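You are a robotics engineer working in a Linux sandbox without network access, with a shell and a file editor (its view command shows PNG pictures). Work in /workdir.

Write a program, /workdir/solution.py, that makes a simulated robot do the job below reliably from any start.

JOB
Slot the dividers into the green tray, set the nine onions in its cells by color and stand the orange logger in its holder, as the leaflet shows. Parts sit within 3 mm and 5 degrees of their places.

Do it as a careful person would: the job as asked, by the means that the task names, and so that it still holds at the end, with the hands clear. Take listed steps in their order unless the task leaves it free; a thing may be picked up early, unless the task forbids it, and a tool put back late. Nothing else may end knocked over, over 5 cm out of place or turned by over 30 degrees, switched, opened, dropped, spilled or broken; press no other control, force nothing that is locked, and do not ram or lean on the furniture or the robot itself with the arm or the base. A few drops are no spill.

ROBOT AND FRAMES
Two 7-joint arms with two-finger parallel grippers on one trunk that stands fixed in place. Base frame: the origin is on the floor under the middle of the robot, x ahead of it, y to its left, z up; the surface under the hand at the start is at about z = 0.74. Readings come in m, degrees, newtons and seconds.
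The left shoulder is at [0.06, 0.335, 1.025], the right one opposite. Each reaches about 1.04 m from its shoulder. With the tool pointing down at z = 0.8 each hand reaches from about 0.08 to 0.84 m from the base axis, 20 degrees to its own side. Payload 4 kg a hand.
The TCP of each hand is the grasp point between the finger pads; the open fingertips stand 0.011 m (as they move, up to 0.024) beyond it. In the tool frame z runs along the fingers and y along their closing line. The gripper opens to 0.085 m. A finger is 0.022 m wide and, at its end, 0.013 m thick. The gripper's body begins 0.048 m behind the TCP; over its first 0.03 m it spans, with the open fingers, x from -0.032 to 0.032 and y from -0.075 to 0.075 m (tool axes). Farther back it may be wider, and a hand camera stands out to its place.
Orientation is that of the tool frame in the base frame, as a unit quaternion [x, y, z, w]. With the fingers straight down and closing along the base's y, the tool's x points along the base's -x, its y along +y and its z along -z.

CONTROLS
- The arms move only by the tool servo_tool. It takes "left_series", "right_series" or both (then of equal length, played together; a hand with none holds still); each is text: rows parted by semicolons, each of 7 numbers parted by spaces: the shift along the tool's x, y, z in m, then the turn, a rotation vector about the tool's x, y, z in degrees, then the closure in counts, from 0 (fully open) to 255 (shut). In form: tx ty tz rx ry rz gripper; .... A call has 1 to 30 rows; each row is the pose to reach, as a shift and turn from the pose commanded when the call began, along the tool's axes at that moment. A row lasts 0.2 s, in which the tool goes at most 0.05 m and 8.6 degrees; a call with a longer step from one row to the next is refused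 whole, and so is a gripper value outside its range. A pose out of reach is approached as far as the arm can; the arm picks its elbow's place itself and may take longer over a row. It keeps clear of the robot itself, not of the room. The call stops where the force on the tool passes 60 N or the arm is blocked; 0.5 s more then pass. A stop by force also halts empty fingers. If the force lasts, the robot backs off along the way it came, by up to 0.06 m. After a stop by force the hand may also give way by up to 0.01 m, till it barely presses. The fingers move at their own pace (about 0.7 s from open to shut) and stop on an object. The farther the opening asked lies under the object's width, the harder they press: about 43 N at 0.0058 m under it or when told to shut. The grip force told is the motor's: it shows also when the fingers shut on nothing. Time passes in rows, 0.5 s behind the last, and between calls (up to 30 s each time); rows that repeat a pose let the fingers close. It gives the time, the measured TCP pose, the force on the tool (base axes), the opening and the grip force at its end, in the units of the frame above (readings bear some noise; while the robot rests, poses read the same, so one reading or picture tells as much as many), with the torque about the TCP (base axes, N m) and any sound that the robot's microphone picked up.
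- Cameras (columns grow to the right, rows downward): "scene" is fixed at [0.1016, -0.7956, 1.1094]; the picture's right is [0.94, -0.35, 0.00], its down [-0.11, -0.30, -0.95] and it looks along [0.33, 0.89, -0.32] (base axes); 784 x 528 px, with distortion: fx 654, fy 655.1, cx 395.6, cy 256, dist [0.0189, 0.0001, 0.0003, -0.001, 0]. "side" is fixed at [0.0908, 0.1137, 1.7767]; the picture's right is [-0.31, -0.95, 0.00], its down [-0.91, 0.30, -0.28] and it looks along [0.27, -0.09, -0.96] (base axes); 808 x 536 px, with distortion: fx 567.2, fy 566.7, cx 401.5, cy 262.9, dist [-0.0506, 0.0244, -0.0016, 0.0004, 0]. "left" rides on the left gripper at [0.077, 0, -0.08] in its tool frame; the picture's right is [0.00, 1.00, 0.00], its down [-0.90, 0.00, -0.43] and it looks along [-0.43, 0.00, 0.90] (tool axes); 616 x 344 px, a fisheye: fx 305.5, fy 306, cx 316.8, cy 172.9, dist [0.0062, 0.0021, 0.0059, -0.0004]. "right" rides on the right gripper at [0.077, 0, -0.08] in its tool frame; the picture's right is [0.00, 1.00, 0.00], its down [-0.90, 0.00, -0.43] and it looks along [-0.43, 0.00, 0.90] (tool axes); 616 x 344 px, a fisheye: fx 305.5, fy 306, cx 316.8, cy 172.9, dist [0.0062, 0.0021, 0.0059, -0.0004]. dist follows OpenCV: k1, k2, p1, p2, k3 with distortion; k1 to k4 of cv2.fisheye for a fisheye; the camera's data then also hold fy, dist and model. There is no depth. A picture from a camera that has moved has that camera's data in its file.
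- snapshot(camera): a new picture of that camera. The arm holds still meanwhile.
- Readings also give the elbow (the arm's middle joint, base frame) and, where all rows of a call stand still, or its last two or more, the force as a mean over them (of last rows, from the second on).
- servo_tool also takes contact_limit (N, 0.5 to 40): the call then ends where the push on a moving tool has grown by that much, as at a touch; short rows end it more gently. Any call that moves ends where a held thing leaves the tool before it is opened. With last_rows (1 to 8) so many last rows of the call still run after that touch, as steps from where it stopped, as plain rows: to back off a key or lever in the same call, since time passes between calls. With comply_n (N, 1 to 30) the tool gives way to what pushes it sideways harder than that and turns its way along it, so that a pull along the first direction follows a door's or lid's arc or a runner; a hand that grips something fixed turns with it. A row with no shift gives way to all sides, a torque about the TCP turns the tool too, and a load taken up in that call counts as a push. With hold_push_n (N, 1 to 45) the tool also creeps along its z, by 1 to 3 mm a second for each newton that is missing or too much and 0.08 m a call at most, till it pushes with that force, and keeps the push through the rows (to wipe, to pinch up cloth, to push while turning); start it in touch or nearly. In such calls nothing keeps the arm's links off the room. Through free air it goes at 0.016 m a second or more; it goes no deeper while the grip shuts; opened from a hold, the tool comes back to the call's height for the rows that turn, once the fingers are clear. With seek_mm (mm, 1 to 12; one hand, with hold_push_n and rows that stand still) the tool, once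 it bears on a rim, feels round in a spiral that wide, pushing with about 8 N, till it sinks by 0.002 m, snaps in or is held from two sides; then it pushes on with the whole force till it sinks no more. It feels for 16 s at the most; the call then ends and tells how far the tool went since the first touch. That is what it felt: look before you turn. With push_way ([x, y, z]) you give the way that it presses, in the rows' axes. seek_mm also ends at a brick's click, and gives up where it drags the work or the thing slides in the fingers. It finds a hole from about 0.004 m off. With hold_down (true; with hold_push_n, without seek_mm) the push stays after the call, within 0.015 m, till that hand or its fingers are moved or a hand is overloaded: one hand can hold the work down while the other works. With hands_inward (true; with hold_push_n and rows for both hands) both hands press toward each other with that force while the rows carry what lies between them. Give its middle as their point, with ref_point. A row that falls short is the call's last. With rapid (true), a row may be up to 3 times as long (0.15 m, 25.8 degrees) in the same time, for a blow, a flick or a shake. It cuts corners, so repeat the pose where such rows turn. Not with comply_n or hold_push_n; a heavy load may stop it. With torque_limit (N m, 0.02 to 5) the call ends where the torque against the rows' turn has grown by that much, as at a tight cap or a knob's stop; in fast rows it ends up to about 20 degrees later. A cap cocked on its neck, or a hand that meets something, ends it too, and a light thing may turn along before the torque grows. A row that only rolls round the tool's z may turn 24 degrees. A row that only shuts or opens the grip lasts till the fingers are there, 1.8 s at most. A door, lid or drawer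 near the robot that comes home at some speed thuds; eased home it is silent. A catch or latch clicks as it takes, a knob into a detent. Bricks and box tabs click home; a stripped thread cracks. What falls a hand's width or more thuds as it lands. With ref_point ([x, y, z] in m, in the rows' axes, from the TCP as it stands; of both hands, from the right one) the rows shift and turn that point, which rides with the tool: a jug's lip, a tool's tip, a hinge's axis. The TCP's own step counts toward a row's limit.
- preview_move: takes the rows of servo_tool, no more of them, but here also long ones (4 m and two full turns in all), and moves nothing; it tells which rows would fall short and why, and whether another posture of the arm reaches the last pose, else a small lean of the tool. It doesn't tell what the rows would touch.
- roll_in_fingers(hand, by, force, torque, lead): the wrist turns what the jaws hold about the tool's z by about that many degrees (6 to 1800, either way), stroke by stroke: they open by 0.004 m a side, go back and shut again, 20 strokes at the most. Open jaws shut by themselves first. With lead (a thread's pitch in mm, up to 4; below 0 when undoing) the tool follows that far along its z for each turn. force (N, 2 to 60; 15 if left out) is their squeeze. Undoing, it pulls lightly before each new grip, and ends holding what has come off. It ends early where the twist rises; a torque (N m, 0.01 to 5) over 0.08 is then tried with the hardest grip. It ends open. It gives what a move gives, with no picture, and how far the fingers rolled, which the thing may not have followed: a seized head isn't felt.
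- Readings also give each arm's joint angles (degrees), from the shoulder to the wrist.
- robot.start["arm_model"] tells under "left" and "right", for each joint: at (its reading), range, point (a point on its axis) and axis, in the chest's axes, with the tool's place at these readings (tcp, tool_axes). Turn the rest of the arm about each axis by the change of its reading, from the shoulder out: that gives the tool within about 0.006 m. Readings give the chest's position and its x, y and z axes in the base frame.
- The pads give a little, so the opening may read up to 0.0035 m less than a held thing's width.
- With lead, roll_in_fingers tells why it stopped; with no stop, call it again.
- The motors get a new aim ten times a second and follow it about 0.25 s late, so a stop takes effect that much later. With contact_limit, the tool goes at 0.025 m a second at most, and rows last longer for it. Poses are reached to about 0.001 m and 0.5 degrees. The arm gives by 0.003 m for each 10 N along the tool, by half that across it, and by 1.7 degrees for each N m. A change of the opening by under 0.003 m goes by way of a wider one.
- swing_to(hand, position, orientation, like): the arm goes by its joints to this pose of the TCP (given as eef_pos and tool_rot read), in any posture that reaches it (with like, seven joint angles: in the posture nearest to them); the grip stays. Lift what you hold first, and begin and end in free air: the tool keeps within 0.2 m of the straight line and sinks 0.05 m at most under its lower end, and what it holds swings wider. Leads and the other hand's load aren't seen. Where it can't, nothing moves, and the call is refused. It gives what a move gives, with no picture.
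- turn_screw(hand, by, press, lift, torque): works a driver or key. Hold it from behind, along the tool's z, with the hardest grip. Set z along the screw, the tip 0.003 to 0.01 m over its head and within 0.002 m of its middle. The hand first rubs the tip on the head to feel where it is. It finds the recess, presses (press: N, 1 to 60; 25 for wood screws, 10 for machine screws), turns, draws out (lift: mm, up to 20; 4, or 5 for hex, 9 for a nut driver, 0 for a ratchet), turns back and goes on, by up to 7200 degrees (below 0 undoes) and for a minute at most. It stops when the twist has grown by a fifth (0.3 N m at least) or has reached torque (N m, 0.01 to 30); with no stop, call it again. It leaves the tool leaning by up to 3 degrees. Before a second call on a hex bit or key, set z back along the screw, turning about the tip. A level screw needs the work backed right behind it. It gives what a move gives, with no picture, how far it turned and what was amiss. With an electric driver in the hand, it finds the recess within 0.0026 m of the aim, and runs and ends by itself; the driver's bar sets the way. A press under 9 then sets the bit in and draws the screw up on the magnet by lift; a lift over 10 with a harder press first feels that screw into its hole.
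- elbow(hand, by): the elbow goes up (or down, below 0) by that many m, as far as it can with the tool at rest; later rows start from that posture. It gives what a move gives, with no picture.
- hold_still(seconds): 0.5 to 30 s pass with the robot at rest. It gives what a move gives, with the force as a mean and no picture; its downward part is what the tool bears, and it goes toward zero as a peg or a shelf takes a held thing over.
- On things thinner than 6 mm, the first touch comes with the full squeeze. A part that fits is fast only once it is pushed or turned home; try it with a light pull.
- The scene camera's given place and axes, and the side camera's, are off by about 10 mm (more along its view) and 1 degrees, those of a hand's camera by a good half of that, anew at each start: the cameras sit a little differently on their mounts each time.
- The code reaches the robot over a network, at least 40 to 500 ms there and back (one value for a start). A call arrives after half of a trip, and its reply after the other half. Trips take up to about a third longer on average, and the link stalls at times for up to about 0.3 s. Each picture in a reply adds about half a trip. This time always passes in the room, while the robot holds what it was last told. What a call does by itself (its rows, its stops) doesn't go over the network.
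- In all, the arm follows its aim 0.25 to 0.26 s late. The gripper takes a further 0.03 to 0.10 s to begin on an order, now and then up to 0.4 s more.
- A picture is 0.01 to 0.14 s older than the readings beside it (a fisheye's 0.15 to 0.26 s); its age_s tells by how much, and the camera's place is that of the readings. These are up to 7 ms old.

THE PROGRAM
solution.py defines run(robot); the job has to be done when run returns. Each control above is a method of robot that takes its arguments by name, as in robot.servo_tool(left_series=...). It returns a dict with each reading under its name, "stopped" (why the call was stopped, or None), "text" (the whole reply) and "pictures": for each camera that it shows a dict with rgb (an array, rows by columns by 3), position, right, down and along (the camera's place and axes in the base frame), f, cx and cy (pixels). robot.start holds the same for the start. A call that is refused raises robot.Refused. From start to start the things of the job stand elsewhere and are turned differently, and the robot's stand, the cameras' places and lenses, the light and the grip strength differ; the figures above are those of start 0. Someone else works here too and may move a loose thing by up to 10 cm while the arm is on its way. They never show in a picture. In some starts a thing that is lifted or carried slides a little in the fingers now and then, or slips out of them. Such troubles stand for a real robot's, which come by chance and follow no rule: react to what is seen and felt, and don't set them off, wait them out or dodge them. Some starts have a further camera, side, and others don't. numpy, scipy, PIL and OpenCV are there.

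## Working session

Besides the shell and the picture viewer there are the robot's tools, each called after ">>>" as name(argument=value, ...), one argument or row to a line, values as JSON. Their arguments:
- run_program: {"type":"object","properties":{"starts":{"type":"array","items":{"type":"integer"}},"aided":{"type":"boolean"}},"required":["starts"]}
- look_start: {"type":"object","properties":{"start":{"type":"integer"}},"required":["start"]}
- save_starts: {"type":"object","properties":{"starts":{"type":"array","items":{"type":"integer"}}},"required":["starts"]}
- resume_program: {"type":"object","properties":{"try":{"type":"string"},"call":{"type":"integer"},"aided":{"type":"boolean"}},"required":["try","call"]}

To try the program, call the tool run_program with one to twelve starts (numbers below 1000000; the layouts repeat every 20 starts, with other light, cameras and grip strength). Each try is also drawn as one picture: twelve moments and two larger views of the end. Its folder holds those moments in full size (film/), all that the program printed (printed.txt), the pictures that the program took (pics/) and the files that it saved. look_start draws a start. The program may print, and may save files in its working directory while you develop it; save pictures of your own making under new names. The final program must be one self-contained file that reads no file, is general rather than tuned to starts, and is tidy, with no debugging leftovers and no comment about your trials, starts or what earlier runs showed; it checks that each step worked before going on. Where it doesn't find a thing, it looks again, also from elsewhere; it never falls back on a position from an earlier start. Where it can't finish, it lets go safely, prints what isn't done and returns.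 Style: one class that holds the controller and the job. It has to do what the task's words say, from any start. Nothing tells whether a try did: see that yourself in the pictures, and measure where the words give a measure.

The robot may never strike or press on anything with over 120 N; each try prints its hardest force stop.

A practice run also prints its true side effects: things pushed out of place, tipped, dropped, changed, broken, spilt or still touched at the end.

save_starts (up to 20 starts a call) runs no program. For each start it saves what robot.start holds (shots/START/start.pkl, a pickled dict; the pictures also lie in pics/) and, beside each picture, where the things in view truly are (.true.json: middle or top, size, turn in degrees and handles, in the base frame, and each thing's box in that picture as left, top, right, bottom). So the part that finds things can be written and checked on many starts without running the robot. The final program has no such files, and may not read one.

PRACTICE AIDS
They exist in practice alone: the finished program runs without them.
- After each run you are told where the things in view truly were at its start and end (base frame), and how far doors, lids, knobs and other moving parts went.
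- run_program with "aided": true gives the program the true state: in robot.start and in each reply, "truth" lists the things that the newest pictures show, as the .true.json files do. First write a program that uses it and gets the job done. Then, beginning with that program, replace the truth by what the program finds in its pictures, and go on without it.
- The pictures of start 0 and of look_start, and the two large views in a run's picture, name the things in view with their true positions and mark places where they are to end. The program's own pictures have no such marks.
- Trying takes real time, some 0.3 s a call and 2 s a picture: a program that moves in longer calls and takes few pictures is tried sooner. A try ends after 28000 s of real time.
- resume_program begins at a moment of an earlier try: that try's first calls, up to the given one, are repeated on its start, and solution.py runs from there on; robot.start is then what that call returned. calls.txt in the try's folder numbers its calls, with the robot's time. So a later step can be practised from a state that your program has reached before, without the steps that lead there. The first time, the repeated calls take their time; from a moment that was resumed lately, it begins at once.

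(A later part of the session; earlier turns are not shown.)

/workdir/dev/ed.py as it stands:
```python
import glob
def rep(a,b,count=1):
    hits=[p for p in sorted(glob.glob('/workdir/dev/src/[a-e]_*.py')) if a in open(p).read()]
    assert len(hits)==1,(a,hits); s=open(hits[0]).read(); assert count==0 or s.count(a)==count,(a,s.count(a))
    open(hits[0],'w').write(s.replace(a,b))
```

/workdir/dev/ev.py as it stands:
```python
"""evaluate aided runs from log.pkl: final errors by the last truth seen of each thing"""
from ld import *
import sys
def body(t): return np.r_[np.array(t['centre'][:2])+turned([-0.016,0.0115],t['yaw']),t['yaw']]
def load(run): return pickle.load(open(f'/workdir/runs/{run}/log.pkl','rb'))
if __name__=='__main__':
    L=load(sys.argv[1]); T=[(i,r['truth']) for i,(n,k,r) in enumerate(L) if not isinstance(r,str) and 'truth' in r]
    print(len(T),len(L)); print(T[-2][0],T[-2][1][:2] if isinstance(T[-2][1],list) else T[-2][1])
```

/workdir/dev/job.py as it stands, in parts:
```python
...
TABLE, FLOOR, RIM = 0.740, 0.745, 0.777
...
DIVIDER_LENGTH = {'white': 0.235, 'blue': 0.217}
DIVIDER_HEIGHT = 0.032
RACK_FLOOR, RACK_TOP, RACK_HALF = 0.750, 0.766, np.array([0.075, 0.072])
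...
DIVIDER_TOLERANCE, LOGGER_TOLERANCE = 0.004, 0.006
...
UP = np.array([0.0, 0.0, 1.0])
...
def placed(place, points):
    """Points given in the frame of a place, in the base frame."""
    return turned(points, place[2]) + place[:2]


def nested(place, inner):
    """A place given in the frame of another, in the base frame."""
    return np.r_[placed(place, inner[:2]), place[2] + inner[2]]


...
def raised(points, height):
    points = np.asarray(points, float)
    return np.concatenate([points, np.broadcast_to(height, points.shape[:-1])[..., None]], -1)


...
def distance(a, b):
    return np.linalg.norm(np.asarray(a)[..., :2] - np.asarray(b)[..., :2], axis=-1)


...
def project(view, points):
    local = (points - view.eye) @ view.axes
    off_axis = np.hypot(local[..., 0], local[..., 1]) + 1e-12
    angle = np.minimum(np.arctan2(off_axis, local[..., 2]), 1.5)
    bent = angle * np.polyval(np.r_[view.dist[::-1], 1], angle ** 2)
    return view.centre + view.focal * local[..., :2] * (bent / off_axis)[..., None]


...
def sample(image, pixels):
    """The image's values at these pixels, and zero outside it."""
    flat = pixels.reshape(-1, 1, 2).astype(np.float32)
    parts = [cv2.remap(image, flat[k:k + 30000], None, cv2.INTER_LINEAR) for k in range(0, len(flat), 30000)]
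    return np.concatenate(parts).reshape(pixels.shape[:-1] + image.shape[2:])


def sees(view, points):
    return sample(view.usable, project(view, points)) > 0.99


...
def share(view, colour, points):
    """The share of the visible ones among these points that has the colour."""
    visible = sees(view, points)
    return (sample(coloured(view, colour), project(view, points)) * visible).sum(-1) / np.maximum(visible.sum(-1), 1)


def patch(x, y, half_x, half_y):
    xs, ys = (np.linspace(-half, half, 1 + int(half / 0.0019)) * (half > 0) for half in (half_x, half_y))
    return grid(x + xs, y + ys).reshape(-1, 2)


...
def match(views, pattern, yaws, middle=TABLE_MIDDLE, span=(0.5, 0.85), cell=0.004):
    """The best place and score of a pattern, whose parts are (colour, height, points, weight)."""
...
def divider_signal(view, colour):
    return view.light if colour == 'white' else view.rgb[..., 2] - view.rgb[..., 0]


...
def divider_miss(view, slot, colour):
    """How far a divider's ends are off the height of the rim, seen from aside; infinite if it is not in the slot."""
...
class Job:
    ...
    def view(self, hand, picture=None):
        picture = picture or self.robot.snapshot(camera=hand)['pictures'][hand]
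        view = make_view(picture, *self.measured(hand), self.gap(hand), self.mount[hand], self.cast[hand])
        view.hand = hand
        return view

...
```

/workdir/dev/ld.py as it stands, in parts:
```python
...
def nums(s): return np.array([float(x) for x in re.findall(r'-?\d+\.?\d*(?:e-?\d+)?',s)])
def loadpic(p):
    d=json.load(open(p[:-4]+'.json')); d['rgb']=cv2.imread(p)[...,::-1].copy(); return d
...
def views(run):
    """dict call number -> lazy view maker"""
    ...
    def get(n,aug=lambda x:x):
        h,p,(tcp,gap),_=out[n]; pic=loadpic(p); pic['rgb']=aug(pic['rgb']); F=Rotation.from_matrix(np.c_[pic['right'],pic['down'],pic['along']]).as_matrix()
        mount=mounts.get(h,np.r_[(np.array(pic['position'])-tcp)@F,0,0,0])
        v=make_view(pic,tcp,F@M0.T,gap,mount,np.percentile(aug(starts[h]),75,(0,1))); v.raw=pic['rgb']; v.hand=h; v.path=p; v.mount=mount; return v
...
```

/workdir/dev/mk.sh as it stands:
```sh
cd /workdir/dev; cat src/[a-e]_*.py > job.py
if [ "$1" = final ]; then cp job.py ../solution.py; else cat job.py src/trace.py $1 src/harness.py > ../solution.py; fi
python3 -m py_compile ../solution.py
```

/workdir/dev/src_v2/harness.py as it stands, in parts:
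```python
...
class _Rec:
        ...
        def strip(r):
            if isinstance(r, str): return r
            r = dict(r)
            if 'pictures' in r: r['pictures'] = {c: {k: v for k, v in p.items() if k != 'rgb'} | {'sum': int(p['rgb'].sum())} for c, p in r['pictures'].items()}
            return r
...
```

```bash
cd /workdir/dev; export OMP_NUM_THREADS=1; cp job.py job_v3.py; cp -r src src_v3; cat > e3.py <<'E'
from ed import rep
rep('''def divider_signal(view, colour):
    return view.light if colour == 'white' else view.rgb[..., 2] - view.rgb[..., 0]


def measure_divider(view, guess, colour, slack):
    """The place of a divider in the rack near the guess, if its top edge looks as long as it should, or None."""
    signal, half, top = divider_signal(view, colour), DIVIDER_LENGTH[colour] / 2, RACK_FLOOR + DIVIDER_HEIGHT
''','''def measure_divider(view, guess, colour):
    """The place of a divider in the rack near the guess and by how much its top edge seems too long, or None."""
    signal = view.light if colour == 'white' else view.rgb[..., 2] - view.rgb[..., 0]
    half, top = DIVIDER_LENGTH[colour] / 2, RACK_FLOOR + DIVIDER_HEIGHT
''')
rep('''        near = np.arange(max(index - 20, 0), min(index + 21, len(along)))
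''','''        near = np.arange(max(index - 75, 0), min(index + 76, len(along)))
''')
rep('''    if not sees(view, raised(points[ends], top)).all() or abs(np.ptp(along[ends]) - 2 * half) > slack:
        return None
    weights = np.linalg.norm(raised(points[ends], top) - view.eye, axis=1) ** -4.0
    return np.r_[placed(line, [np.average(along[ends] + [half, -half], weights=weights), 0]), line[2]]
''','''    if not sees(view, raised(points[ends], top)).all():
        return None
    weights = np.linalg.norm(raised(points[ends], top) - view.eye, axis=1) ** -4.0
    middle = np.average(along[ends] + [half, -half], weights=weights)
    return nested(line, [middle, 0, 0]), np.ptp(along[ends]) - 2 * half
''')
rep('''    signal, lifts, misses = divider_signal(view, colour), np.arange(-0.02, 0.036, 0.0004), []
    for end in (-0.075, 0.075):
        edge, top = (raised(placed(slot, patch(end, y, 0.015, 0)), RIM) for y in (far_edge, 0))
        fall = -gaussian_filter1d(sample(signal, project(view, edge + lifts[:, None, None] * UP)).mean(1), 3, order=1)
        lift = lifts[fall.argmax()]
        misses.append(abs(lift) if share(view, colour, top + lift * UP) > 0.5 else np.inf)
''','''    lifts, misses = np.arange(-0.02, 0.036, 0.0004), []
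    for end in (-0.075, 0.075):
        edge, top = (raised(placed(slot, patch(end, y, 0.015, 0)), RIM) for y in (far_edge, 0))
        blueness = sample(view.rgb, project(view, edge + lifts[:, None, None] * UP))[..., 2].mean(1)
        lift = lifts[gaussian_filter1d(blueness, 3, order=1).argmin()]
        present = any(share(view, colour, top + (lift - depth) * UP) > 0.5 for depth in (0, 0.012))
        misses.append(abs(lift) if present else np.inf)
''')
E
python3 e3.py; sh mk.sh; cat > t42.py <<'E'
"""old and new divider measurements on recorded views, plain and overexposed"""
from ev import *
import job_v3 as old
from collections import Counter
def bright(level):
    def make(run,h):
        g=level/np.percentile(loadpic(f'/workdir/runs/{run}/pics/000_{h}.png')['rgb'],75,(0,1)).mean(); return lambda x:np.clip(np.round(x*g),0,255).astype(np.uint8)
    return make
C=Counter(); EX=[]
for run in sys.argv[1:]:
    run=os.path.basename(run); out,get=views(run)
    for l in open(f'/workdir/runs/{run}/trace.txt'):
        s=l.strip(); m=re.match(r'#(\d+) snap',s)
        if m: n=int(m[1])
        if not s.startswith(('= measure_divider','= divider_miss')): continue
        head,res=s.split(' -> '); col='white' if 'white' in head else 'blue'; g=nums(head)[:3]
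        for a,f in (('plain',lambda x:x),('265',bright(265)(run,out[n][0])),('285',bright(285)(run,out[n][0]))):
            v=get(n,f)
            if 'miss' in head:
                o=float(res); cls=lambda r:'inf' if np.isinf(r) else 'home' if r<DIVIDER_TOLERANCE else 'high'
                C['miss',col,a,'was '+cls(o),'old '+cls(old.divider_miss(v,g,col)),'new '+cls(divider_miss(v,g,col))]+=1
            else:
                r=measure_divider(v,g,col); o=old.measure_divider(v,g,col,0.004)
                new='none' if r is None else 'askew' if abs(r[1])>0.004 else 'off' if res!='None' and distance(r[0],nums(res))>0.0015 else 'ok'
                C['meas',col,a,'was '+('none' if res=='None' else 'ok'),'old '+('none' if o is None else 'ok'),'new '+new]+=1
                if a=='plain' and r: EX.append(r[1])
for k in sorted(C): print(*k,C[k])
print(np.percentile(EX,[0,5,50,95,100])*1e3)
E
(timeout 570 python3 t42.py ../runs/021_* > o1.txt 2>&1 &) ; timeout 570 python3 t42.py ../runs/020_* > o2.txt 2>&1; sleep 45; cat o1.txt o2.txt
```

```text
meas blue 265 was ok old none new none 1
meas blue 265 was ok old ok new ok 23
meas blue 285 was ok old none new none 6
meas blue 285 was ok old ok new ok 18
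meas blue plain was ok old ok new ok 24
meas white 265 was ok old none new askew 1
meas white 265 was ok old none new none 1
meas white 265 was ok old ok new askew 4
meas white 265 was ok old ok new ok 18
meas white 285 was ok old none new askew 6
meas white 285 was ok old none new none 3
meas white 285 was ok old ok new askew 2
meas white 285 was ok old ok new ok 13
meas white plain was ok old ok new askew 3
meas white plain was ok old ok new ok 21
miss blue 265 was home old home new home 16
miss blue 265 was home old inf new home 6
miss blue 265 was home old inf new inf 2
miss blue 265 was inf old inf new inf 24
miss blue 285 was home old home new home 10
miss blue 285 was home old inf new home 11
miss blue 285 was home old inf new inf 3
miss blue 285 was inf old inf new inf 24
miss blue plain was home old home new home 24
miss blue plain was inf old inf new inf 24
miss white 265 was home old home new home 24
miss white 265 was inf old inf new inf 24
miss white 285 was home old home new home 24
miss white 285 was inf old inf new inf 24
miss white plain was home old home new home 24
miss white plain was inf old inf new inf 24
[-0.8  -0.73  0.    5.62 14.  ]
meas blue 265 was ok old none new none 3
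meas blue 265 was ok old ok new ok 13
meas blue 285 was ok old none new none 7
meas blue 285 was ok old ok new ok 9
meas blue plain was ok old ok new ok 16
meas white 265 was ok old none new askew 3
meas white 265 was ok old none new none 4
meas white 265 was ok old ok new askew 1
meas white 265 was ok old ok new ok 10
meas white 285 was ok old none new askew 2
meas white 285 was ok old none new none 7
meas white 285 was ok old ok new askew 1
meas white 285 was ok old ok new off 1
meas white 285 was ok old ok new ok 7
meas white plain was ok old ok new ok 18
miss blue 265 was home old home new home 12
miss blue 265 was home old inf new home 4
miss blue 265 was inf old inf new inf 16
miss blue 285 was home old home new home 1
miss blue 285 was home old inf new home 12
miss blue 285 was home old inf new inf 3
miss blue 285 was inf old inf new inf 16
miss blue plain was home old home new home 16
miss blue plain was inf old inf new inf 16
miss white 265 was home old home new home 16
miss white 265 was inf old inf new inf 18
miss white 285 was home old home new home 16
miss white 285 was inf old inf new inf 18
miss white plain was home old home new home 16
miss white plain was inf old inf new inf 18
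[-0.8  -0.6  -0.1   0.47  2.4 ]
```

```bash
cd /workdir; ls; ls dev dev/src dev/src_v3; wc -l dev/src/*.py dev/job_v3.py; diff -r dev/src dev/src_v3
```

```text
__pycache__
dev
pics
runs
shots
solution.py
start0
view
dev:
base.py
chk.py
col.py
e1.py
e2.py
e3.py
ed.py
end21.txt
end22.txt
ev.py
ev2.py
fin.py
fit1.py
fit2.py
fit3.py
geo.py
job.py
job_v3.py
ld.py
lf.py
m1.py
m2.py
m3.py
m4.py
mk.sh
mont.py
nt.py
o1.txt
o2.txt
off.py
onions.pkl
rob.py
src
src_v1
src_v2
src_v3
t1.py
t10.py
t11.py
t12.py
t13.py
t14.py
t15.py
t16.py
t17.py
t18.py
t19.py
t2.py
t20.py
t21.py
t22.py
t23.py
t24.py
t25.py
t26.py
t27.py
t28.py
t29.py
t3.py
t30.py
t31.py
t32.py
t33.py
t34.py
t35.py
t36.py
t37.py
t38.py
t39.py
t4.py
t40.py
t41.py
t42.py
t5.py
t6.py
t7.py
t8.py
t9.py
tr.py
unused.py
x1.py
x2.py
x3.py
x4.py
x5.py
x_eef_R.pkl
x_eef_chroma.pkl
x_given_R.pkl
x_given_chroma.pkl
x_mix_R.pkl
x_mix_chroma.pkl

dev/src:
a_head.py
b_vision.py
c_geom.py
d_robot.py
e_job.py
harness.py
trace.py

dev/src_v3:
a_head.py
b_vision.py
c_geom.py
d_robot.py
e_job.py
harness.py
trace.py
   142 dev/src/a_head.py
   437 dev/src/b_vision.py
    55 dev/src/c_geom.py
   268 dev/src/d_robot.py
   400 dev/src/e_job.py
    67 dev/src/harness.py
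     2 dev/src/trace.py
  1303 dev/job_v3.py
  2674 total
diff -r dev/src/b_vision.py dev/src_v3/b_vision.py
259,262c259,265
< def measure_divider(view, guess, colour):
<     """The place of a divider in the rack near the guess and by how much its top edge seems too long, or None."""
<     signal = view.light if colour == 'white' else view.rgb[..., 2] - view.rgb[..., 0]
<     half, top = DIVIDER_LENGTH[colour] / 2, RACK_FLOOR + DIVIDER_HEIGHT
---
> def divider_signal(view, colour):
>     return view.light if colour == 'white' else view.rgb[..., 2] - view.rgb[..., 0]
> 
> 
> def measure_divider(view, guess, colour, slack):
>     """The place of a divider in the rack near the guess, if its top edge looks as long as it should, or None."""
>     signal, half, top = divider_signal(view, colour), DIVIDER_LENGTH[colour] / 2, RACK_FLOOR + DIVIDER_HEIGHT
288c291
<         near = np.arange(max(index - 75, 0), min(index + 76, len(along)))
---
>         near = np.arange(max(index - 20, 0), min(index + 21, len(along)))
290c293
<     if not sees(view, raised(points[ends], top)).all():
---
>     if not sees(view, raised(points[ends], top)).all() or abs(np.ptp(along[ends]) - 2 * half) > slack:
293,294c296
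<     middle = np.average(along[ends] + [half, -half], weights=weights)
<     return nested(line, [middle, 0, 0]), np.ptp(along[ends]) - 2 * half
---
>     return np.r_[placed(line, [np.average(along[ends] + [half, -half], weights=weights), 0]), line[2]]
300c302
<     lifts, misses = np.arange(-0.02, 0.036, 0.0004), []
---
>     signal, lifts, misses = divider_signal(view, colour), np.arange(-0.02, 0.036, 0.0004), []
303,306c305,307
<         blueness = sample(view.rgb, project(view, edge + lifts[:, None, None] * UP))[..., 2].mean(1)
<         lift = lifts[gaussian_filter1d(blueness, 3, order=1).argmin()]
<         present = any(share(view, colour, top + (lift - depth) * UP) > 0.5 for depth in (0, 0.012))
<         misses.append(abs(lift) if present else np.inf)
---
>         fall = -gaussian_filter1d(sample(signal, project(view, edge + lifts[:, None, None] * UP)).mean(1), 3, order=1)
>         lift = lifts[fall.argmax()]
>         misses.append(abs(lift) if share(view, colour, top + lift * UP) > 0.5 else np.inf)
```

```bash
cd /workdir; cat dev/src/a_head.py dev/src/b_vision.py
```

```text
"""Slots the dividers into the green tray, sets the onions in its cells and stands the logger in its cup.

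Lengths are in metres and angles in degrees. A place is (x, y, yaw) on the table; a tool pose is
(x, y, z, yaw, pitch), with the fingers straight down at pitch 0. In the tray's frame the label
is at -y and the cup at +x.
"""
import itertools
from types import SimpleNamespace

import cv2
import numpy as np
from scipy.ndimage import gaussian_filter1d
from scipy.optimize import least_squares, minimize
from scipy.spatial import ConvexHull
from scipy.spatial.transform import Rotation

HANDS = ('left', 'right')
SIDE = {'left': 1, 'right': -1}

TABLE, FLOOR, RIM = 0.740, 0.745, 0.777
TABLE_MIDDLE, WORK_HALF_WIDTH = np.array([0.50, 0.0]), 0.62
TRAY_HALF = np.array([0.1217, 0.1127])
CELL_PITCH = np.array([0.080, 0.074])
CUP, CUP_RADIUS = np.array([0.138, 0.079]), 0.016
LABEL, LABEL_HALF = np.array([0.0, -0.124, 0.0]), np.array([0.036, 0.012])
DIVIDER_LENGTH = {'white': 0.235, 'blue': 0.217}
DIVIDER_HEIGHT = 0.032
RACK_FLOOR, RACK_TOP, RACK_HALF = 0.750, 0.766, np.array([0.075, 0.072])
RACK_SLOTS = (-0.054, -0.018, 0.018, 0.054)
ONION_RADIUS, ONION_WAIST, ONION_HEIGHT = 0.0238, 0.0195, 0.050
LOGGER_RADIUS, LOGGER_HEIGHT, CAP_HEIGHT = 0.012, 0.058, 0.026
LEAFLET_HALF_WIDTH, LEAFLET_DEPTH, LEAFLET_TOP, LEAFLET_LEAN = 0.21, 0.195, 1.01, np.radians(30)
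# The trays printed on the leaflet: across it, up its slope, half their width and half their height.
LEAFLET_ICONS = ([(x, slope, 0.034, 0.024) for x in (-0.133, 0.0, 0.133) for slope in (0.135, 0.223)]
                 + [(-0.168, 0.040, 0.030, 0.024), (0.0, 0.055, 0.042, 0.029), (0.131, 0.055, 0.034, 0.031)])

# How far an onion may seem off its place when it has just been set, and at the last look.
ONION_TOLERANCES = (0.002, 0.0026)
# The slots and the cup hold their things closer than these can be measured.
DIVIDER_TOLERANCE, LOGGER_TOLERANCE = 0.004, 0.006
TRIES = 6
NUDGES = np.array([(0, 0), (0.002, 0), (-0.002, 0), (0, 0.002), (0, -0.002)])
UP = np.array([0.0, 0.0, 1.0])

WRIST = 0.31
CARRY, LOOK, OVERLOOK, HIGH = 0.88, 0.91, 0.97, 1.0
CAMERA_BEHIND = 0.077
ROW_SHIFT, ROW_TURN = 0.045, 8.0
SEARCH_SPOTS = [np.array([x, y]) for x in (0.30, 0.50, 0.72) for y in (-0.5, -0.3, -0.1, 0.1, 0.3, 0.5)]
STOPOVER_COST = 12
YAWS, PITCHES, RIGHTING_PITCH = np.arange(0, 360, 10), (0, -10, 10, -20, 18), 20
# The yaws in the tray's frame that put the fingers in the corners of a cell.
DIAGONALS = np.array([49, 131, 229, 311])
# The hand and wrist as balls: x, y, z in the tool's axes, and radius.
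HAND_BALLS = np.array([(0, 0.03, 0.005, 0.025), (0, -0.03, 0.005, 0.025), (0, 0.045, -0.05, 0.04),
                       (0, -0.045, -0.05, 0.04), (0.08, 0, -0.09, 0.04), (0.04, 0, -0.17, 0.06),
                       (0, 0, -0.12, 0.055), (0, 0, -0.21, 0.055), (0, 0, -0.30, 0.06)])
# How far a half open hand stays within these balls.
HALF_OPEN_GAIN = 0.014
# The corners of the gripper's body, the camera and the wrist that come nearest to the table.
HAND_CORNERS = np.array([(x, y, -0.048) for x in (-0.032, 0.032) for y in (-0.075, -0.025, 0.025, 0.075)]
                        + [(0.105, y, -0.06) for y in (-0.025, 0.025)]
                        + [(-0.05, y, z) for y in (-0.03, 0.03) for z in (-0.09, -0.13, -0.17, -0.21)])

# The leaflet's steps, with places in the tray: the dividers, the onions from the back row on, the logger.
SLOTS = [('white', (0.0, 0.037, 0.0)), ('white', (0.0, -0.037, 0.0)),
         ('blue', (0.040, 0.0, 90.0)), ('blue', (-0.040, 0.0, 90.0))]
ROWS = (('brown', 'white', 'red'), ('white', 'red', 'brown'), ('red', 'brown', 'white'))
SEATS = [(colour + ' onion', tuple(CELL_PITCH * (1 - column, 1 - row)))
         for row, colours in enumerate(ROWS) for column, colour in enumerate(colours)] + [('logger', tuple(CUP))]

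# Hue, its tolerance and the least saturation, in pictures balanced on the table's grey.
COLOURS = {'green': (168, 30, 0.14), 'print': (160, 45, 0.07), 'yellow': (78, 16, 0.40),
           'blue': (235, 25, 0.25), 'red': (-12, 20, 0.25), 'brown': (50, 26, 0.20),
           'orange': (42, 28, 0.25), 'wood': (22, 25, 0.09)}


def wrap(angle, period=360.0):
    return (angle + period / 2) % period - period / 2


def heading(yaw):
    return np.array([np.cos(np.radians(yaw)), np.sin(np.radians(yaw))])


def bearing(vector):
    return np.degrees(np.arctan2(vector[1], vector[0]))


def turned(points, yaw):
    cos, sin = heading(yaw)
    return np.asarray(points, float) @ np.array([[cos, sin], [-sin, cos]])


def placed(place, points):
    """Points given in the frame of a place, in the base frame."""
    return turned(points, place[2]) + place[:2]


def nested(place, inner):
    """A place given in the frame of another, in the base frame."""
    return np.r_[placed(place, inner[:2]), place[2] + inner[2]]


def relative(place, points):
    """Points given in the base frame, in the frame of a place."""
    return turned(np.asarray(points, float) - place[:2], -place[2])


def raised(points, height):
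    points = np.asarray(points, float)
    return np.concatenate([points, np.broadcast_to(height, points.shape[:-1])[..., None]], -1)


def unit(vectors):
    return vectors / (np.linalg.norm(vectors, axis=-1, keepdims=True) + 1e-12)


def grid(xs, ys):
    return np.stack(np.meshgrid(xs, ys), -1)


def distance(a, b):
    return np.linalg.norm(np.asarray(a)[..., :2] - np.asarray(b)[..., :2], axis=-1)


def thing_at(name, spot, level, radius=None, lying=None):
    """An onion or the logger, with the point to grip it by; lying is the way a fallen logger's cap points."""
    if name == 'logger':
        usual, waist, height, beyond = LOGGER_RADIUS, LOGGER_HEIGHT - CAP_HEIGHT / 2, LOGGER_HEIGHT, 0.019
    else:
        usual, waist, height, beyond = ONION_RADIUS, ONION_WAIST, ONION_HEIGHT, 0.014
    radius = radius or usual
    grip = np.r_[spot, level + (waist if lying is None else radius)]
    return SimpleNamespace(name=name, spot=grip[:2], level=level, radius=radius, lying=lying, grip=grip,
                           beyond=beyond, top=level + height, reach=radius if lying is None else waist)


def fingertip(gap):
    """How far the fingertips stand beyond the TCP at this opening."""
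    return np.interp(gap, [0.022, 0.0485, 0.065, 0.085], [0.024, 0.0211, 0.0175, 0.011])


def make_view(picture, tcp, tool, gap, mount, cast):
    """A hand camera's picture with the fingers masked out, balanced on the table, whose colour is about the cast."""
    frame = Rotation.from_matrix(np.c_[picture['right'], picture['down'], picture['along']]).as_matrix()
    view = SimpleNamespace(tcp=tcp, frame=frame, dist=np.array(picture['dist']),
                           focal=np.array([picture['f'], picture['fy']]),
                           centre=np.array([picture['cx'], picture['cy']]))
    aim(view, mount)
    rgb = picture['rgb'].astype(np.float32)
    pixels = grid(np.arange(rgb.shape[1]), np.arange(rgb.shape[0]))
    view.usable = (np.linalg.norm((pixels - view.centre) / view.focal, axis=-1) < 1.08).astype(np.float32)
    view.usable[:2] = view.usable[-2:] = view.usable[:, :2] = view.usable[:, -2:] = 0
    for side in (-1, 1):
        finger = [(x * half, side * (gap / 2 + y), fingertip(gap) - back)
                  for half, back, ys in ((0.012, -0.002, (-0.002, 0.010)), (0.012, 0.025, (0, 0.016)),
                                         (0.017, 0.052, (-0.008, 0.034 - 0.2 * gap)))
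                  for x in (-1, 1) for y in ys]
        hull = cv2.convexHull(project(view, tcp + np.array(finger) @ tool.T).astype(np.int32))
        cv2.fillConvexPoly(view.usable, hull, 0)
        cv2.polylines(view.usable, [hull], True, 0, 9)
    table = raised(grid(np.arange(0.22, 0.8, 0.008), np.arange(-0.7, 0.7, 0.008)), TABLE)
    greys = sample(rgb, project(view, table))[sees(view, table)] / cast
    greys = greys[(np.ptp(greys, axis=1) < 0.14 * greys.max(1)) & (greys.max(1) > 0.45)]
    view.rgb = rgb / (cast * (np.median(greys, 0) if len(greys) > 30 else 1)).astype(np.float32)
    view.light = view.rgb.mean(-1)
    view.hue, view.saturation = tint(cv2.GaussianBlur(view.rgb, (0, 0), 0.8))
    return view


def aim(view, mount):
    """Sets the camera's pose from its mount: a shift from the TCP and a turn, in its own axes."""
    view.eye = view.tcp + view.frame @ mount[:3]
    view.axes = view.frame @ Rotation.from_rotvec(mount[3:]).as_matrix()


def project(view, points):
    local = (points - view.eye) @ view.axes
    off_axis = np.hypot(local[..., 0], local[..., 1]) + 1e-12
    angle = np.minimum(np.arctan2(off_axis, local[..., 2]), 1.5)
    bent = angle * np.polyval(np.r_[view.dist[::-1], 1], angle ** 2)
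    return view.centre + view.focal * local[..., :2] * (bent / off_axis)[..., None]


def sight_lines(view, pixels):
    flat = (np.asarray(pixels, float) - view.centre) / view.focal
    angle = bent = np.linalg.norm(flat, axis=-1, keepdims=True)
    for _ in range(4):
        angle = bent / np.polyval(np.r_[view.dist[::-1], 1], angle ** 2)
    return np.concatenate([unit(flat) * np.sin(angle), np.cos(angle)], -1) @ view.axes.T


def to_plane(view, pixels, height):
    """Where the lines of sight through these pixels meet a level plane."""
    lines = sight_lines(view, pixels)
    return view.eye + lines * (height - view.eye[2]) / np.minimum(lines[..., 2:], -0.05)


def sample(image, pixels):
    """The image's values at these pixels, and zero outside it."""
    flat = pixels.reshape(-1, 1, 2).astype(np.float32)
    parts = [cv2.remap(image, flat[k:k + 30000], None, cv2.INTER_LINEAR) for k in range(0, len(flat), 30000)]
    return np.concatenate(parts).reshape(pixels.shape[:-1] + image.shape[2:])


def sees(view, points):
    return sample(view.usable, project(view, points)) > 0.99


def tint(rgb):
    level = rgb.mean(-1) + 0.02
    a, b = (rgb[..., 0] - rgb[..., 1]) / level, (rgb[..., 1] - rgb[..., 2]) / level
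    return np.degrees(np.arctan2(b, a)), np.hypot(a, b)


def coloured(view, colour):
    """1 where the picture has this colour, else 0; for 'light', its brightness."""
    if colour == 'light':
        return view.light
    if colour == 'white':
        return ((view.saturation < 0.18) & (view.light > 0.7)).astype(np.float32)
    hue, tolerance, least = COLOURS[colour]
    return ((abs(wrap(view.hue - hue)) < tolerance) & (view.saturation > least)).astype(np.float32)


def share(view, colour, points):
    """The share of the visible ones among these points that has the colour."""
    visible = sees(view, points)
    return (sample(coloured(view, colour), project(view, points)) * visible).sum(-1) / np.maximum(visible.sum(-1), 1)


def patch(x, y, half_x, half_y):
    xs, ys = (np.linspace(-half, half, 1 + int(half / 0.0019)) * (half > 0) for half in (half_x, half_y))
    return grid(x + xs, y + ys).reshape(-1, 2)


def border(half_x, half_y, half_width):
    return np.concatenate([patch(side * half_x, 0, half_width, half_y) for side in (-1, 1)]
                          + [patch(0, side * half_y, half_x, half_width) for side in (-1, 1)])


def match(views, pattern, yaws, middle=TABLE_MIDDLE, span=(0.5, 0.85), cell=0.004):
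    """The best place and score of a pattern, whose parts are (colour, height, points, weight)."""
    spots = grid(*(np.arange(-half, half, cell) for half in span)) + middle
    layers = {}
    for colour, height, _, _ in pattern:
        if (colour, height) not in layers:
            votes, count = 0, 0
            for view in views:
                pixels = project(view, raised(spots, height))
                votes = votes + sample(coloured(view, colour) * view.usable, pixels)
                count = count + sample(view.usable, pixels)
            layers[colour, height] = votes / np.maximum(count, 1)
    reach = int(max(np.linalg.norm(part[2], axis=1).max() for part in pattern) / cell) + 2
    best = (None, -np.inf)
    for yaw in yaws:
        kernels = {key: np.zeros((2 * reach + 1, 2 * reach + 1), np.float32) for key in layers}
        for colour, height, points, weight in pattern:
            columns, rows = np.round(turned(points, yaw) / cell).astype(int).T + reach
            np.add.at(kernels[colour, height], (rows, columns), weight / len(points))
        score = sum(cv2.filter2D(layers[key], -1, kernels[key], borderType=cv2.BORDER_CONSTANT) for key in layers)
        if score.max() > best[1]:
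            best = (np.r_[spots.reshape(-1, 2)[score.argmax()], yaw], float(score.max()))
    return best


def search_tray(views, yaws=range(0, 360, 4)):
    pattern = [('green', 0.765, patch(0, 0, 0.10, 0.09), 0.25),
               ('green', 0.765, border(*(TRAY_HALF - 0.008), 0.006), 0.5),
               ('green', 0.765, border(*(TRAY_HALF + 0.02), 0.012), -0.6),
               ('yellow', RIM, patch(*LABEL[:2], *(LABEL_HALF - 0.004)), 0.25)]
    place, score = match(views, pattern, yaws)
    return place if score > 0.4 else None


def search_rack(views):
    pattern = [('wood', 0.753, patch(0, 0, 0.068, 0.066), 1.0), ('wood', 0.753, border(0.086, 0.084, 0.01), -1.0),
               ('blue', 0.768, np.concatenate([patch(0, y, 0.107, 0.002) for y in RACK_SLOTS]), 2.0),
               ('blue', 0.768, border(0.125, 0.09, 0.01), -1.0)]
    place, score = match(views, pattern, np.arange(-90, 90, 3))
    return place if score > 0.55 else None


def search_leaflet(views):
    """The middle of the leaflet's foot, with y pointing behind it, found from its printed trays."""
    pattern = []
    for x, slope, _, _ in LEAFLET_ICONS:
        back, height = slope * np.sin(LEAFLET_LEAN), TABLE + slope * np.cos(LEAFLET_LEAN)
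        pattern += [('print', height, patch(x, back, 0.028, 0.012), 1 / 9),
                    ('print', height, patch(x + 0.066, back, 0.012, 0.012), -1 / 9)]
    place, score = match(views, pattern, np.arange(-130, -49, 3), np.array([0.7, 0.0]), (0.4, 0.75))
    return fit_leaflet(views, place) if score > 0.25 else None


def fit_leaflet(views, guess):
    """The leaflet's place at which its printed trays stand out best from the paper round them."""
    inner = np.concatenate([patch(*icon) for icon in LEAFLET_ICONS])[::3]
    outer = np.concatenate([border(half_x + 0.009, half_y + 0.005, 0.004) + (x, slope)
                            for x, slope, half_x, half_y in LEAFLET_ICONS])[::3]
    prints = [cv2.GaussianBlur(coloured(view, 'print') * view.usable, (0, 0), 1.5) for view in views]

    def ink(place, points):
        spots = raised(placed(place, points * [1, np.sin(LEAFLET_LEAN)]), TABLE + points[:, 1] * np.cos(LEAFLET_LEAN))
        pixels = [project(view, spots) for view in views]
        return (sum(sample(image, where).sum() for image, where in zip(prints, pixels))
                / (1 + sum(sample(view.usable, where).sum() for view, where in zip(views, pixels))))

    return minimize(lambda place: ink(place, outer) - ink(place, inner), guess, method='Nelder-Mead',
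                    options={'initial_simplex': guess + np.diag([0.015, 0.015, 4, 0])[:, :3], 'maxfev': 120}).x
< truncated lines 311-315 >
...shape[1]), np.arange(view.rgb.shape[0])))
    normal = np.r_[turned([0, np.cos(LEAFLET_LEAN)], leaflet[2]), -np.sin(LEAFLET_LEAN)]
    lengths = (np.r_[leaflet[:2], TABLE] - view.eye) @ normal / (lines @ normal + 1e-9)
    hits = view.eye + lengths[..., None] * lines
    view.usable[(lengths > 0) & (abs(relative(leaflet, hits[..., :2])[..., 0]) < LEAFLET_HALF_WIDTH)
                & (hits[..., 2] > TABLE) & (hits[..., 2] < LEAFLET_TOP)] = 0


def strongest_step(image, pixels, normals, window, signed=True):
    """Along each normal, the offset of the steepest fall (or change) of the image, and its size."""
    offsets = np.arange(-window - 3, window + 3.01, 0.25)
    profiles = sample(image, pixels[:, None] + offsets[:, None] * normals[:, None])
    slope = -4 * gaussian_filter1d(profiles, 3.5, axis=1, order=1)
    slope = slope if signed else np.linalg.norm(slope, axis=-1)
    rows, peak = np.arange(len(slope)), slope[:, 12:-12].argmax(1) + 12
    before, top, after = (slope[rows, peak + k] for k in (-1, 0, 1))
    return offsets[peak] + 0.25 * np.clip((before - after) / (2 * (before - 2 * top + after) - 1e-9), -1, 1), top


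def tray_outline(view, tray):
    """Points of the tray's silhouette, with the wall's direction and normal at each."""
    outward = np.repeat([(1, 0), (-1, 0), (0, 1), (0, -1)], 40, axis=0)
    along = abs(outward[:, ::-1])
    points = placed(tray, (outward + along * np.tile(np.linspace(-0.92, 0.92, 40), 4)[:, None]) * TRAY_HALF)
    outward, along = raised(turned(outward, tray[2]), 0), raised(turned(along, tray[2]), 0)
    facing = ((view.eye - raised(points, 0)) * outward).sum(1) > 0
    points = raised(points, np.where(facing, TABLE, RIM))
    grazing = unit(np.cross(along, view.eye - points))
    grazing *= np.sign((grazing * (outward + [0, 0, 0.01])).sum(1))[:, None]
    rounding = 0.001 * (grazing - outward - np.where(facing, -1, 1)[:, None] * [0, 0, 1])
    return points + rounding, along, outward, facing


def tray_edges(view, tray, window):
    """Where the green ends near the expected silhouette: which points, their pixels and normals."""
    points, along, outward, facing = tray_outline(view, tray)
    pixels = project(view, points)
    normals = unit(project(view, points + 0.001 * along) - pixels)[:, ::-1] * [1, -1]
    normals *= np.sign(((project(view, points + 0.001 * outward) - pixels) * normals).sum(1))[:, None]
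    green = view.rgb[..., 1] - view.rgb[..., 0]
    found = pixels + strongest_step(green, pixels, normals, window)[0][:, None] * normals
    inside, outside = found - 3 * normals, found + 3 * normals
    good = ((sample(green, inside) > 0.08) & (abs(sample(green, outside)) < 0.07)
            & (sample(view.light, outside) > 0.4)
            & (sample(view.usable, inside) > 0.99) & (sample(view.usable, outside) > 0.99))
    return np.flatnonzero(good), found[good], normals[good], np.where(facing, 0.3, 1.0)[good]


def fit_tray(views, tray, mount=None):
    """Fits the tray's place to its silhouette, and with it the camera's mount if one is given.

    Returns the place and the mount, or None where too little of the silhouette agrees.
    """
    def misfits(values):
        if mount is not None:
            for view in views:
                aim(view, mount + values[3:] * [1e-3, 1e-3, 1e-3, 2e-3, 2e-3, 2e-3])
        place = tray + values[:3] * [1e-3, 1e-3, 0.3]
        return [((project(view, tray_outline(view, place)[0][index]) - found) * normals).sum(1) * weight
                for view, (index, found, normals, weight) in zip(views, edges)]

    values = np.zeros(3 if mount is None else 9)
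    for window in (22, 12, 5, 3):
        edges = [tray_edges(view, tray + values[:3] * [1e-3, 1e-3, 0.3], window) for view in views]
        values = least_squares(lambda v: np.concatenate(misfits(v) + [0.02 * v[:3], 0.1 * v[3:]]), values,
                               loss='soft_l1', f_scale=0.3).x
    agreeing = [index[abs(misfit) < 0.9] for (index, *_), misfit in zip(edges, misfits(values))]
    place = tray + values[:3] * [1e-3, 1e-3, 0.3]
    outside = raised(placed(place, border(*(TRAY_HALF + 0.015), 0.004)), RIM)
    for view, index, edge in zip(views, agreeing, edges):
        walls = np.bincount(index // 40, minlength=4)
        if (min(walls[:2].sum(), walls[2:].sum()) < 10 or len(index) < 0.7 * len(edge[0])
                or share(view, 'green', outside) > 0.15):
            return None
    return place, None if mount is None else mount + values[3:] * [1e-3, 1e-3, 1e-3, 2e-3, 2e-3, 2e-3]


def locate_tray(views, guess):
    """The tray's place, whether it is still at the guess or has been moved, or None."""
    fit = fit_tray(views, guess)
    if fit is None or distance(fit[0], guess) > 0.012 or abs(fit[0][2] - guess[2]) > 4:
        rough = search_tray(views, guess[2] + np.arange(-60, 61, 4))
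        fit = None if rough is None else fit_tray(views, rough)
    return None if fit is None else fit[0]


def measure_divider(view, guess, colour):
    """The place of a divider in the rack near the guess and by how much its top edge seems too long, or None."""
    signal = view.light if colour == 'white' else view.rgb[..., 2] - view.rgb[..., 0]
    half, top = DIVIDER_LENGTH[colour] / 2, RACK_FLOOR + DIVIDER_HEIGHT

    def ridge(points):
        across = turned([0, 1], guess[2])
        strips = [np.mean([sample(signal, project(view, raised(points + (offset + k) * across, top)))
                           for k in (-0.0008, 0, 0.0008)], 0) for offset in (0, -0.0045, 0.0045)]
        return strips[0] - np.maximum(strips[1], strips[2]), strips[0] - (strips[1] + strips[2]) / 2

    along = np.linspace(-0.75, 0.75, 40) * half
    lines = grid(np.arange(-0.012, 0.0121, 0.0004), np.arange(-0.12, 0.121, 0.004)).reshape(-1, 2)
    points = np.stack(np.broadcast_arrays(along, lines[:, :1] + lines[:, 1:] * along), -1)
    strength = np.tanh(ridge(placed(guess, points))[0] / 0.25).mean(1)
    offset, slope = lines[strength.argmax()]
    line = np.r_[placed(guess, [0, offset]), guess[2] + np.degrees(np.arctan(slope))]
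    if strength.max() < 0.25 or share(view, colour, raised(placed(line, raised(along[:, None], 0)), top)) < 0.7:
        return None
    step = 0.0002
    along = np.arange(-half - 0.05, half + 0.05, step)
    points = placed(line, raised(along[:, None], 0))
    profile = ridge(points)[1]
    present = np.clip(profile / max(np.percentile(profile[abs(along) < half], 30), 0.03), -0.2, 1)
    count = round(2 * half / step)
    start = np.convolve(present - 0.5, np.ones(count), 'valid').argmax()
    rise = gaussian_filter1d(profile, 4, order=1)
    ends = []
    for index, sign in ((start, 1), (start + count, -1)):
        near = np.arange(max(index - 75, 0), min(index + 76, len(along)))
        ends.append(near[(sign * rise[near]).argmax()])
    if not sees(view, raised(points[ends], top)).all():
        return None
    weights = np.linalg.norm(raised(points[ends], top) - view.eye, axis=1) ** -4.0
    middle = np.average(along[ends] + [half, -half], weights=weights)
    return nested(line, [middle, 0, 0]), np.ptp(along[ends]) - 2 * half


def divider_miss(view, slot, colour):
    """How far a divider's ends are off the height of the rim, seen from aside; infinite if it is not in the slot."""
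    far_edge = -0.002 * np.sign(relative(slot, view.eye[:2])[1])
    lifts, misses = np.arange(-0.02, 0.036, 0.0004), []
    for end in (-0.075, 0.075):
        edge, top = (raised(placed(slot, patch(end, y, 0.015, 0)), RIM) for y in (far_edge, 0))
        blueness = sample(view.rgb, project(view, edge + lifts[:, None, None] * UP))[..., 2].mean(1)
        lift = lifts[gaussian_filter1d(blueness, 3, order=1).argmin()]
        present = any(share(view, colour, top + (lift - depth) * UP) > 0.5 for depth in (0, 0.012))
        misses.append(abs(lift) if present else np.inf)
    return max(misses)


def ball_rim(view, centres, radius, count):
    """Pixels on the silhouettes of balls, with their outward normals."""
    sight = unit(centres - view.eye)
    first = unit(np.cross(sight, view.axes[:, 1]))
    angles = np.arange(count)[:, None] * 2 * np.pi / count
    spokes = np.cos(angles) * first[..., None, :] + np.sin(angles) * np.cross(sight, first)[..., None, :]
    sine = np.clip(radius / np.linalg.norm(centres - view.eye, axis=-1), -1, 1)[..., None, None]
    rim = centres[..., None, :] + radius * (np.sqrt(1 - sine ** 2) * spokes - sine * sight[..., None, :])
    pixels = project(view, rim)
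    return pixels, unit(pixels - pixels.mean(-2, keepdims=True))


def roundness(view, centres, blur):
    """For each centre, how well an onion's silhouette there lies on the picture's edges (0 to 1)."""
    smooth = cv2.GaussianBlur(view.rgb, (0, 0), blur)
    dx, dy = (cv2.Sobel(smooth, -1, *order) * blur / 8 for order in ((1, 0), (0, 1)))
    tensor = np.dstack([(dx * dx - dy * dy).sum(-1), 2 * (dx * dy).sum(-1)])
    tensor /= (dx * dx + dy * dy).sum(-1)[..., None] + 0.018 ** 2
    pixels, normals = ball_rim(view, centres, ONION_RADIUS, 24)
    doubled = np.stack([normals[..., 0] ** 2 - normals[..., 1] ** 2, 2 * normals[..., 0] * normals[..., 1]], -1)
    usable = sample(view.usable, pixels)
    return ((sample(tensor, pixels) * doubled).sum(-1) * usable).sum(-1) / np.maximum(usable.sum(-1), 21)


def fit_onion(view, guess, level):
    """The onion that lies on this level near the guess, or None."""
    height = level + ONION_WAIST

    def rim(values):
        return ball_rim(view, np.r_[values[:2], height], values[2], 48)

    values = np.r_[guess, ONION_RADIUS]
    scale = view.focal[0] / np.linalg.norm(np.r_[guess, height] - view.eye)
    for window in (0.005, 0.003, 0.002):
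        pixels, normals = rim(values)
        offsets, size = strongest_step(view.rgb, pixels, normals, max(2, round(window * scale)), signed=False)
        found = pixels + offsets[:, None] * normals
        good = (sample(view.usable, found) > 0.99) & (size > 0.015)
        if good.sum() < 26:
            return None
        fit = least_squares(lambda v: np.r_[((rim(v)[0] - found) * normals).sum(1)[good] / scale,
                                            2 * (v[2] - ONION_RADIUS)],
                            values, loss='cauchy', f_scale=0.0005, x_scale=0.001)
        values = fit.x
    if (abs(fit.fun) < 0.0012).sum() < 26 or abs(values[2] - ONION_RADIUS) > 0.003:
        return None
    centre = np.r_[values[:2], height]
    skin = np.concatenate([ball_rim(view, centre, part * values[2], 24)[0] for part in (0.4, 0.6, 0.8)])
    skin = skin[sample(view.usable, skin) > 0.99]
    for colour in ('red', 'brown', 'white'):
        if sample(coloured(view, colour), skin).mean() > 0.7:
            return thing_at(colour + ' onion', values[:2], level, values[2])
    return None


def find_onions(view, level):
    """The onions within the view's steep part; level tells how high the ground is at a spot."""
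    height = TABLE + ONION_WAIST
    span = 1.25 * (view.eye[2] - height)
    axis = np.arange(-span, span, 0.003)
    spots = grid(axis, axis) + view.eye[:2]
    levels = level(spots)
    centres = raised(spots, levels + ONION_WAIST)
    wanted = sees(view, centres) & (distance(centres, view.eye) < np.where(levels > TABLE, 0.6, 1) * span)
    score = np.zeros(wanted.shape, np.float32)
    score[wanted] = roundness(view, centres[wanted], 1.3)
    peaks = (score == cv2.dilate(score, np.ones((15, 15)))) & (score > 0.42)
    return list(filter(None, (fit_onion(view, *peak) for peak in zip(spots[peaks], levels[peaks]))))


def fit_cap(view, centre):
    """The spot of an upright logger's cap, fitted to the orange round this centre, or None."""
    normals = heading(np.arange(32) * 360 / 32).T
    orange = view.rgb[..., 0] - view.rgb[..., 2]
    scale = view.focal[0] / np.linalg.norm(centre - view.eye)

    def rim(values):
        ring = values[:2] + values[2] * normals
        rings = [raised(ring, centre[2] + end * (CAP_HEIGHT / 2 - 0.001)) for end in (-1, 1)]
        pixels = project(view, np.concatenate(rings))
        return pixels[(pixels @ normals.T).argmax(0)]

    values = np.r_[centre[:2], LOGGER_RADIUS]
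    for window in (0.006, 0.003, 0.002):
        pixels = rim(values)
        offsets, size = strongest_step(orange, pixels, normals, max(2, round(window * scale)))
        found = pixels + offsets[:, None] * normals
        good = (sample(view.usable, found) > 0.99) & (size > 0.05)
        if good.sum() < 22:
            return None
        fit = least_squares(lambda v: ((rim(v) - found) * normals).sum(1)[good] / scale, values,
                            loss='cauchy', f_scale=0.0005, x_scale=0.001)
        values = fit.x
    if (abs(fit.fun) < 0.0012).sum() < 22 or abs(values[2] - LOGGER_RADIUS) > 0.0015:
        return None
    return values[:2]


def find_upright_loggers(view, level):
    """What looks like the upright logger: a green dot amid an orange cap."""
    redness = cv2.GaussianBlur(view.rgb[..., 0] - view.rgb[..., 1], (0, 0), 0.8)
    around = cv2.morphologyEx(redness, cv2.MORPH_CLOSE, cv2.getStructuringElement(cv2.MORPH_ELLIPSE, (13, 13)))
    dip = (around - redness) * view.usable
    for dot in np.argwhere((dip == cv2.dilate(dip, np.ones((9, 9)))) & (around > 0.15) & (dip > 0.4 * around)):
        ground = level(to_plane(view, dot[::-1], TABLE + LOGGER_HEIGHT)[:2])
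        top = to_plane(view, dot[::-1], ground + LOGGER_HEIGHT)
        if share(view, 'orange', top + raised(0.007 * heading(np.arange(0, 360, 30)).T, 0)) > 0.9:
            spot = fit_cap(view, top - CAP_HEIGHT / 2 * UP)
            if spot is not None and distance(spot, top) < 0.003:
                return [thing_at('logger', spot, ground)]
    return []


def find_fallen_loggers(view, level):
    """What looks like the logger on its side: an orange cap and a bright body between its shadows."""
    axis, found = TABLE + LOGGER_RADIUS, []
    pattern = [('orange', axis, patch(0, 0, 0.012, 0.011), 1.0), ('orange', axis, border(0.018, 0.017, 0.002), -1.0),
               ('light', axis, patch(-0.029, 0, 0.012, 0.008), 2.0)]
    pattern += [('light', axis, patch(-0.029, side * 0.015, 0.012, 0), -1.0) for side in (-1, 1)]
    mask = cv2.morphologyEx(coloured(view, 'orange') * view.usable, cv2.MORPH_CLOSE, np.ones((5, 5)))
    _, _, stats, middles = cv2.connectedComponentsWithStats(mask.astype(np.uint8))
    for spot, pixels in zip(to_plane(view, middles[1:], axis), stats[1:, cv2.CC_STAT_AREA]):
        area = pixels * (np.linalg.norm(spot - view.eye) / view.focal[0]) ** 2
        if 4e-4 < area < 11e-4 and distance(spot, view.eye) < 0.7 * (view.eye[2] - axis) and level(spot[:2]) == TABLE:
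            place, score = match([view], pattern, np.arange(0, 360, 5), spot[:2], (0.055, 0.055), 0.001)
            if score > 1.35 and sees(view, raised(placed(place, patch(-0.016, 0, 0.029, 0.016)), axis)).all():
                found.append(thing_at('logger', place[:2], TABLE, lying=place[2]))
    return found
```

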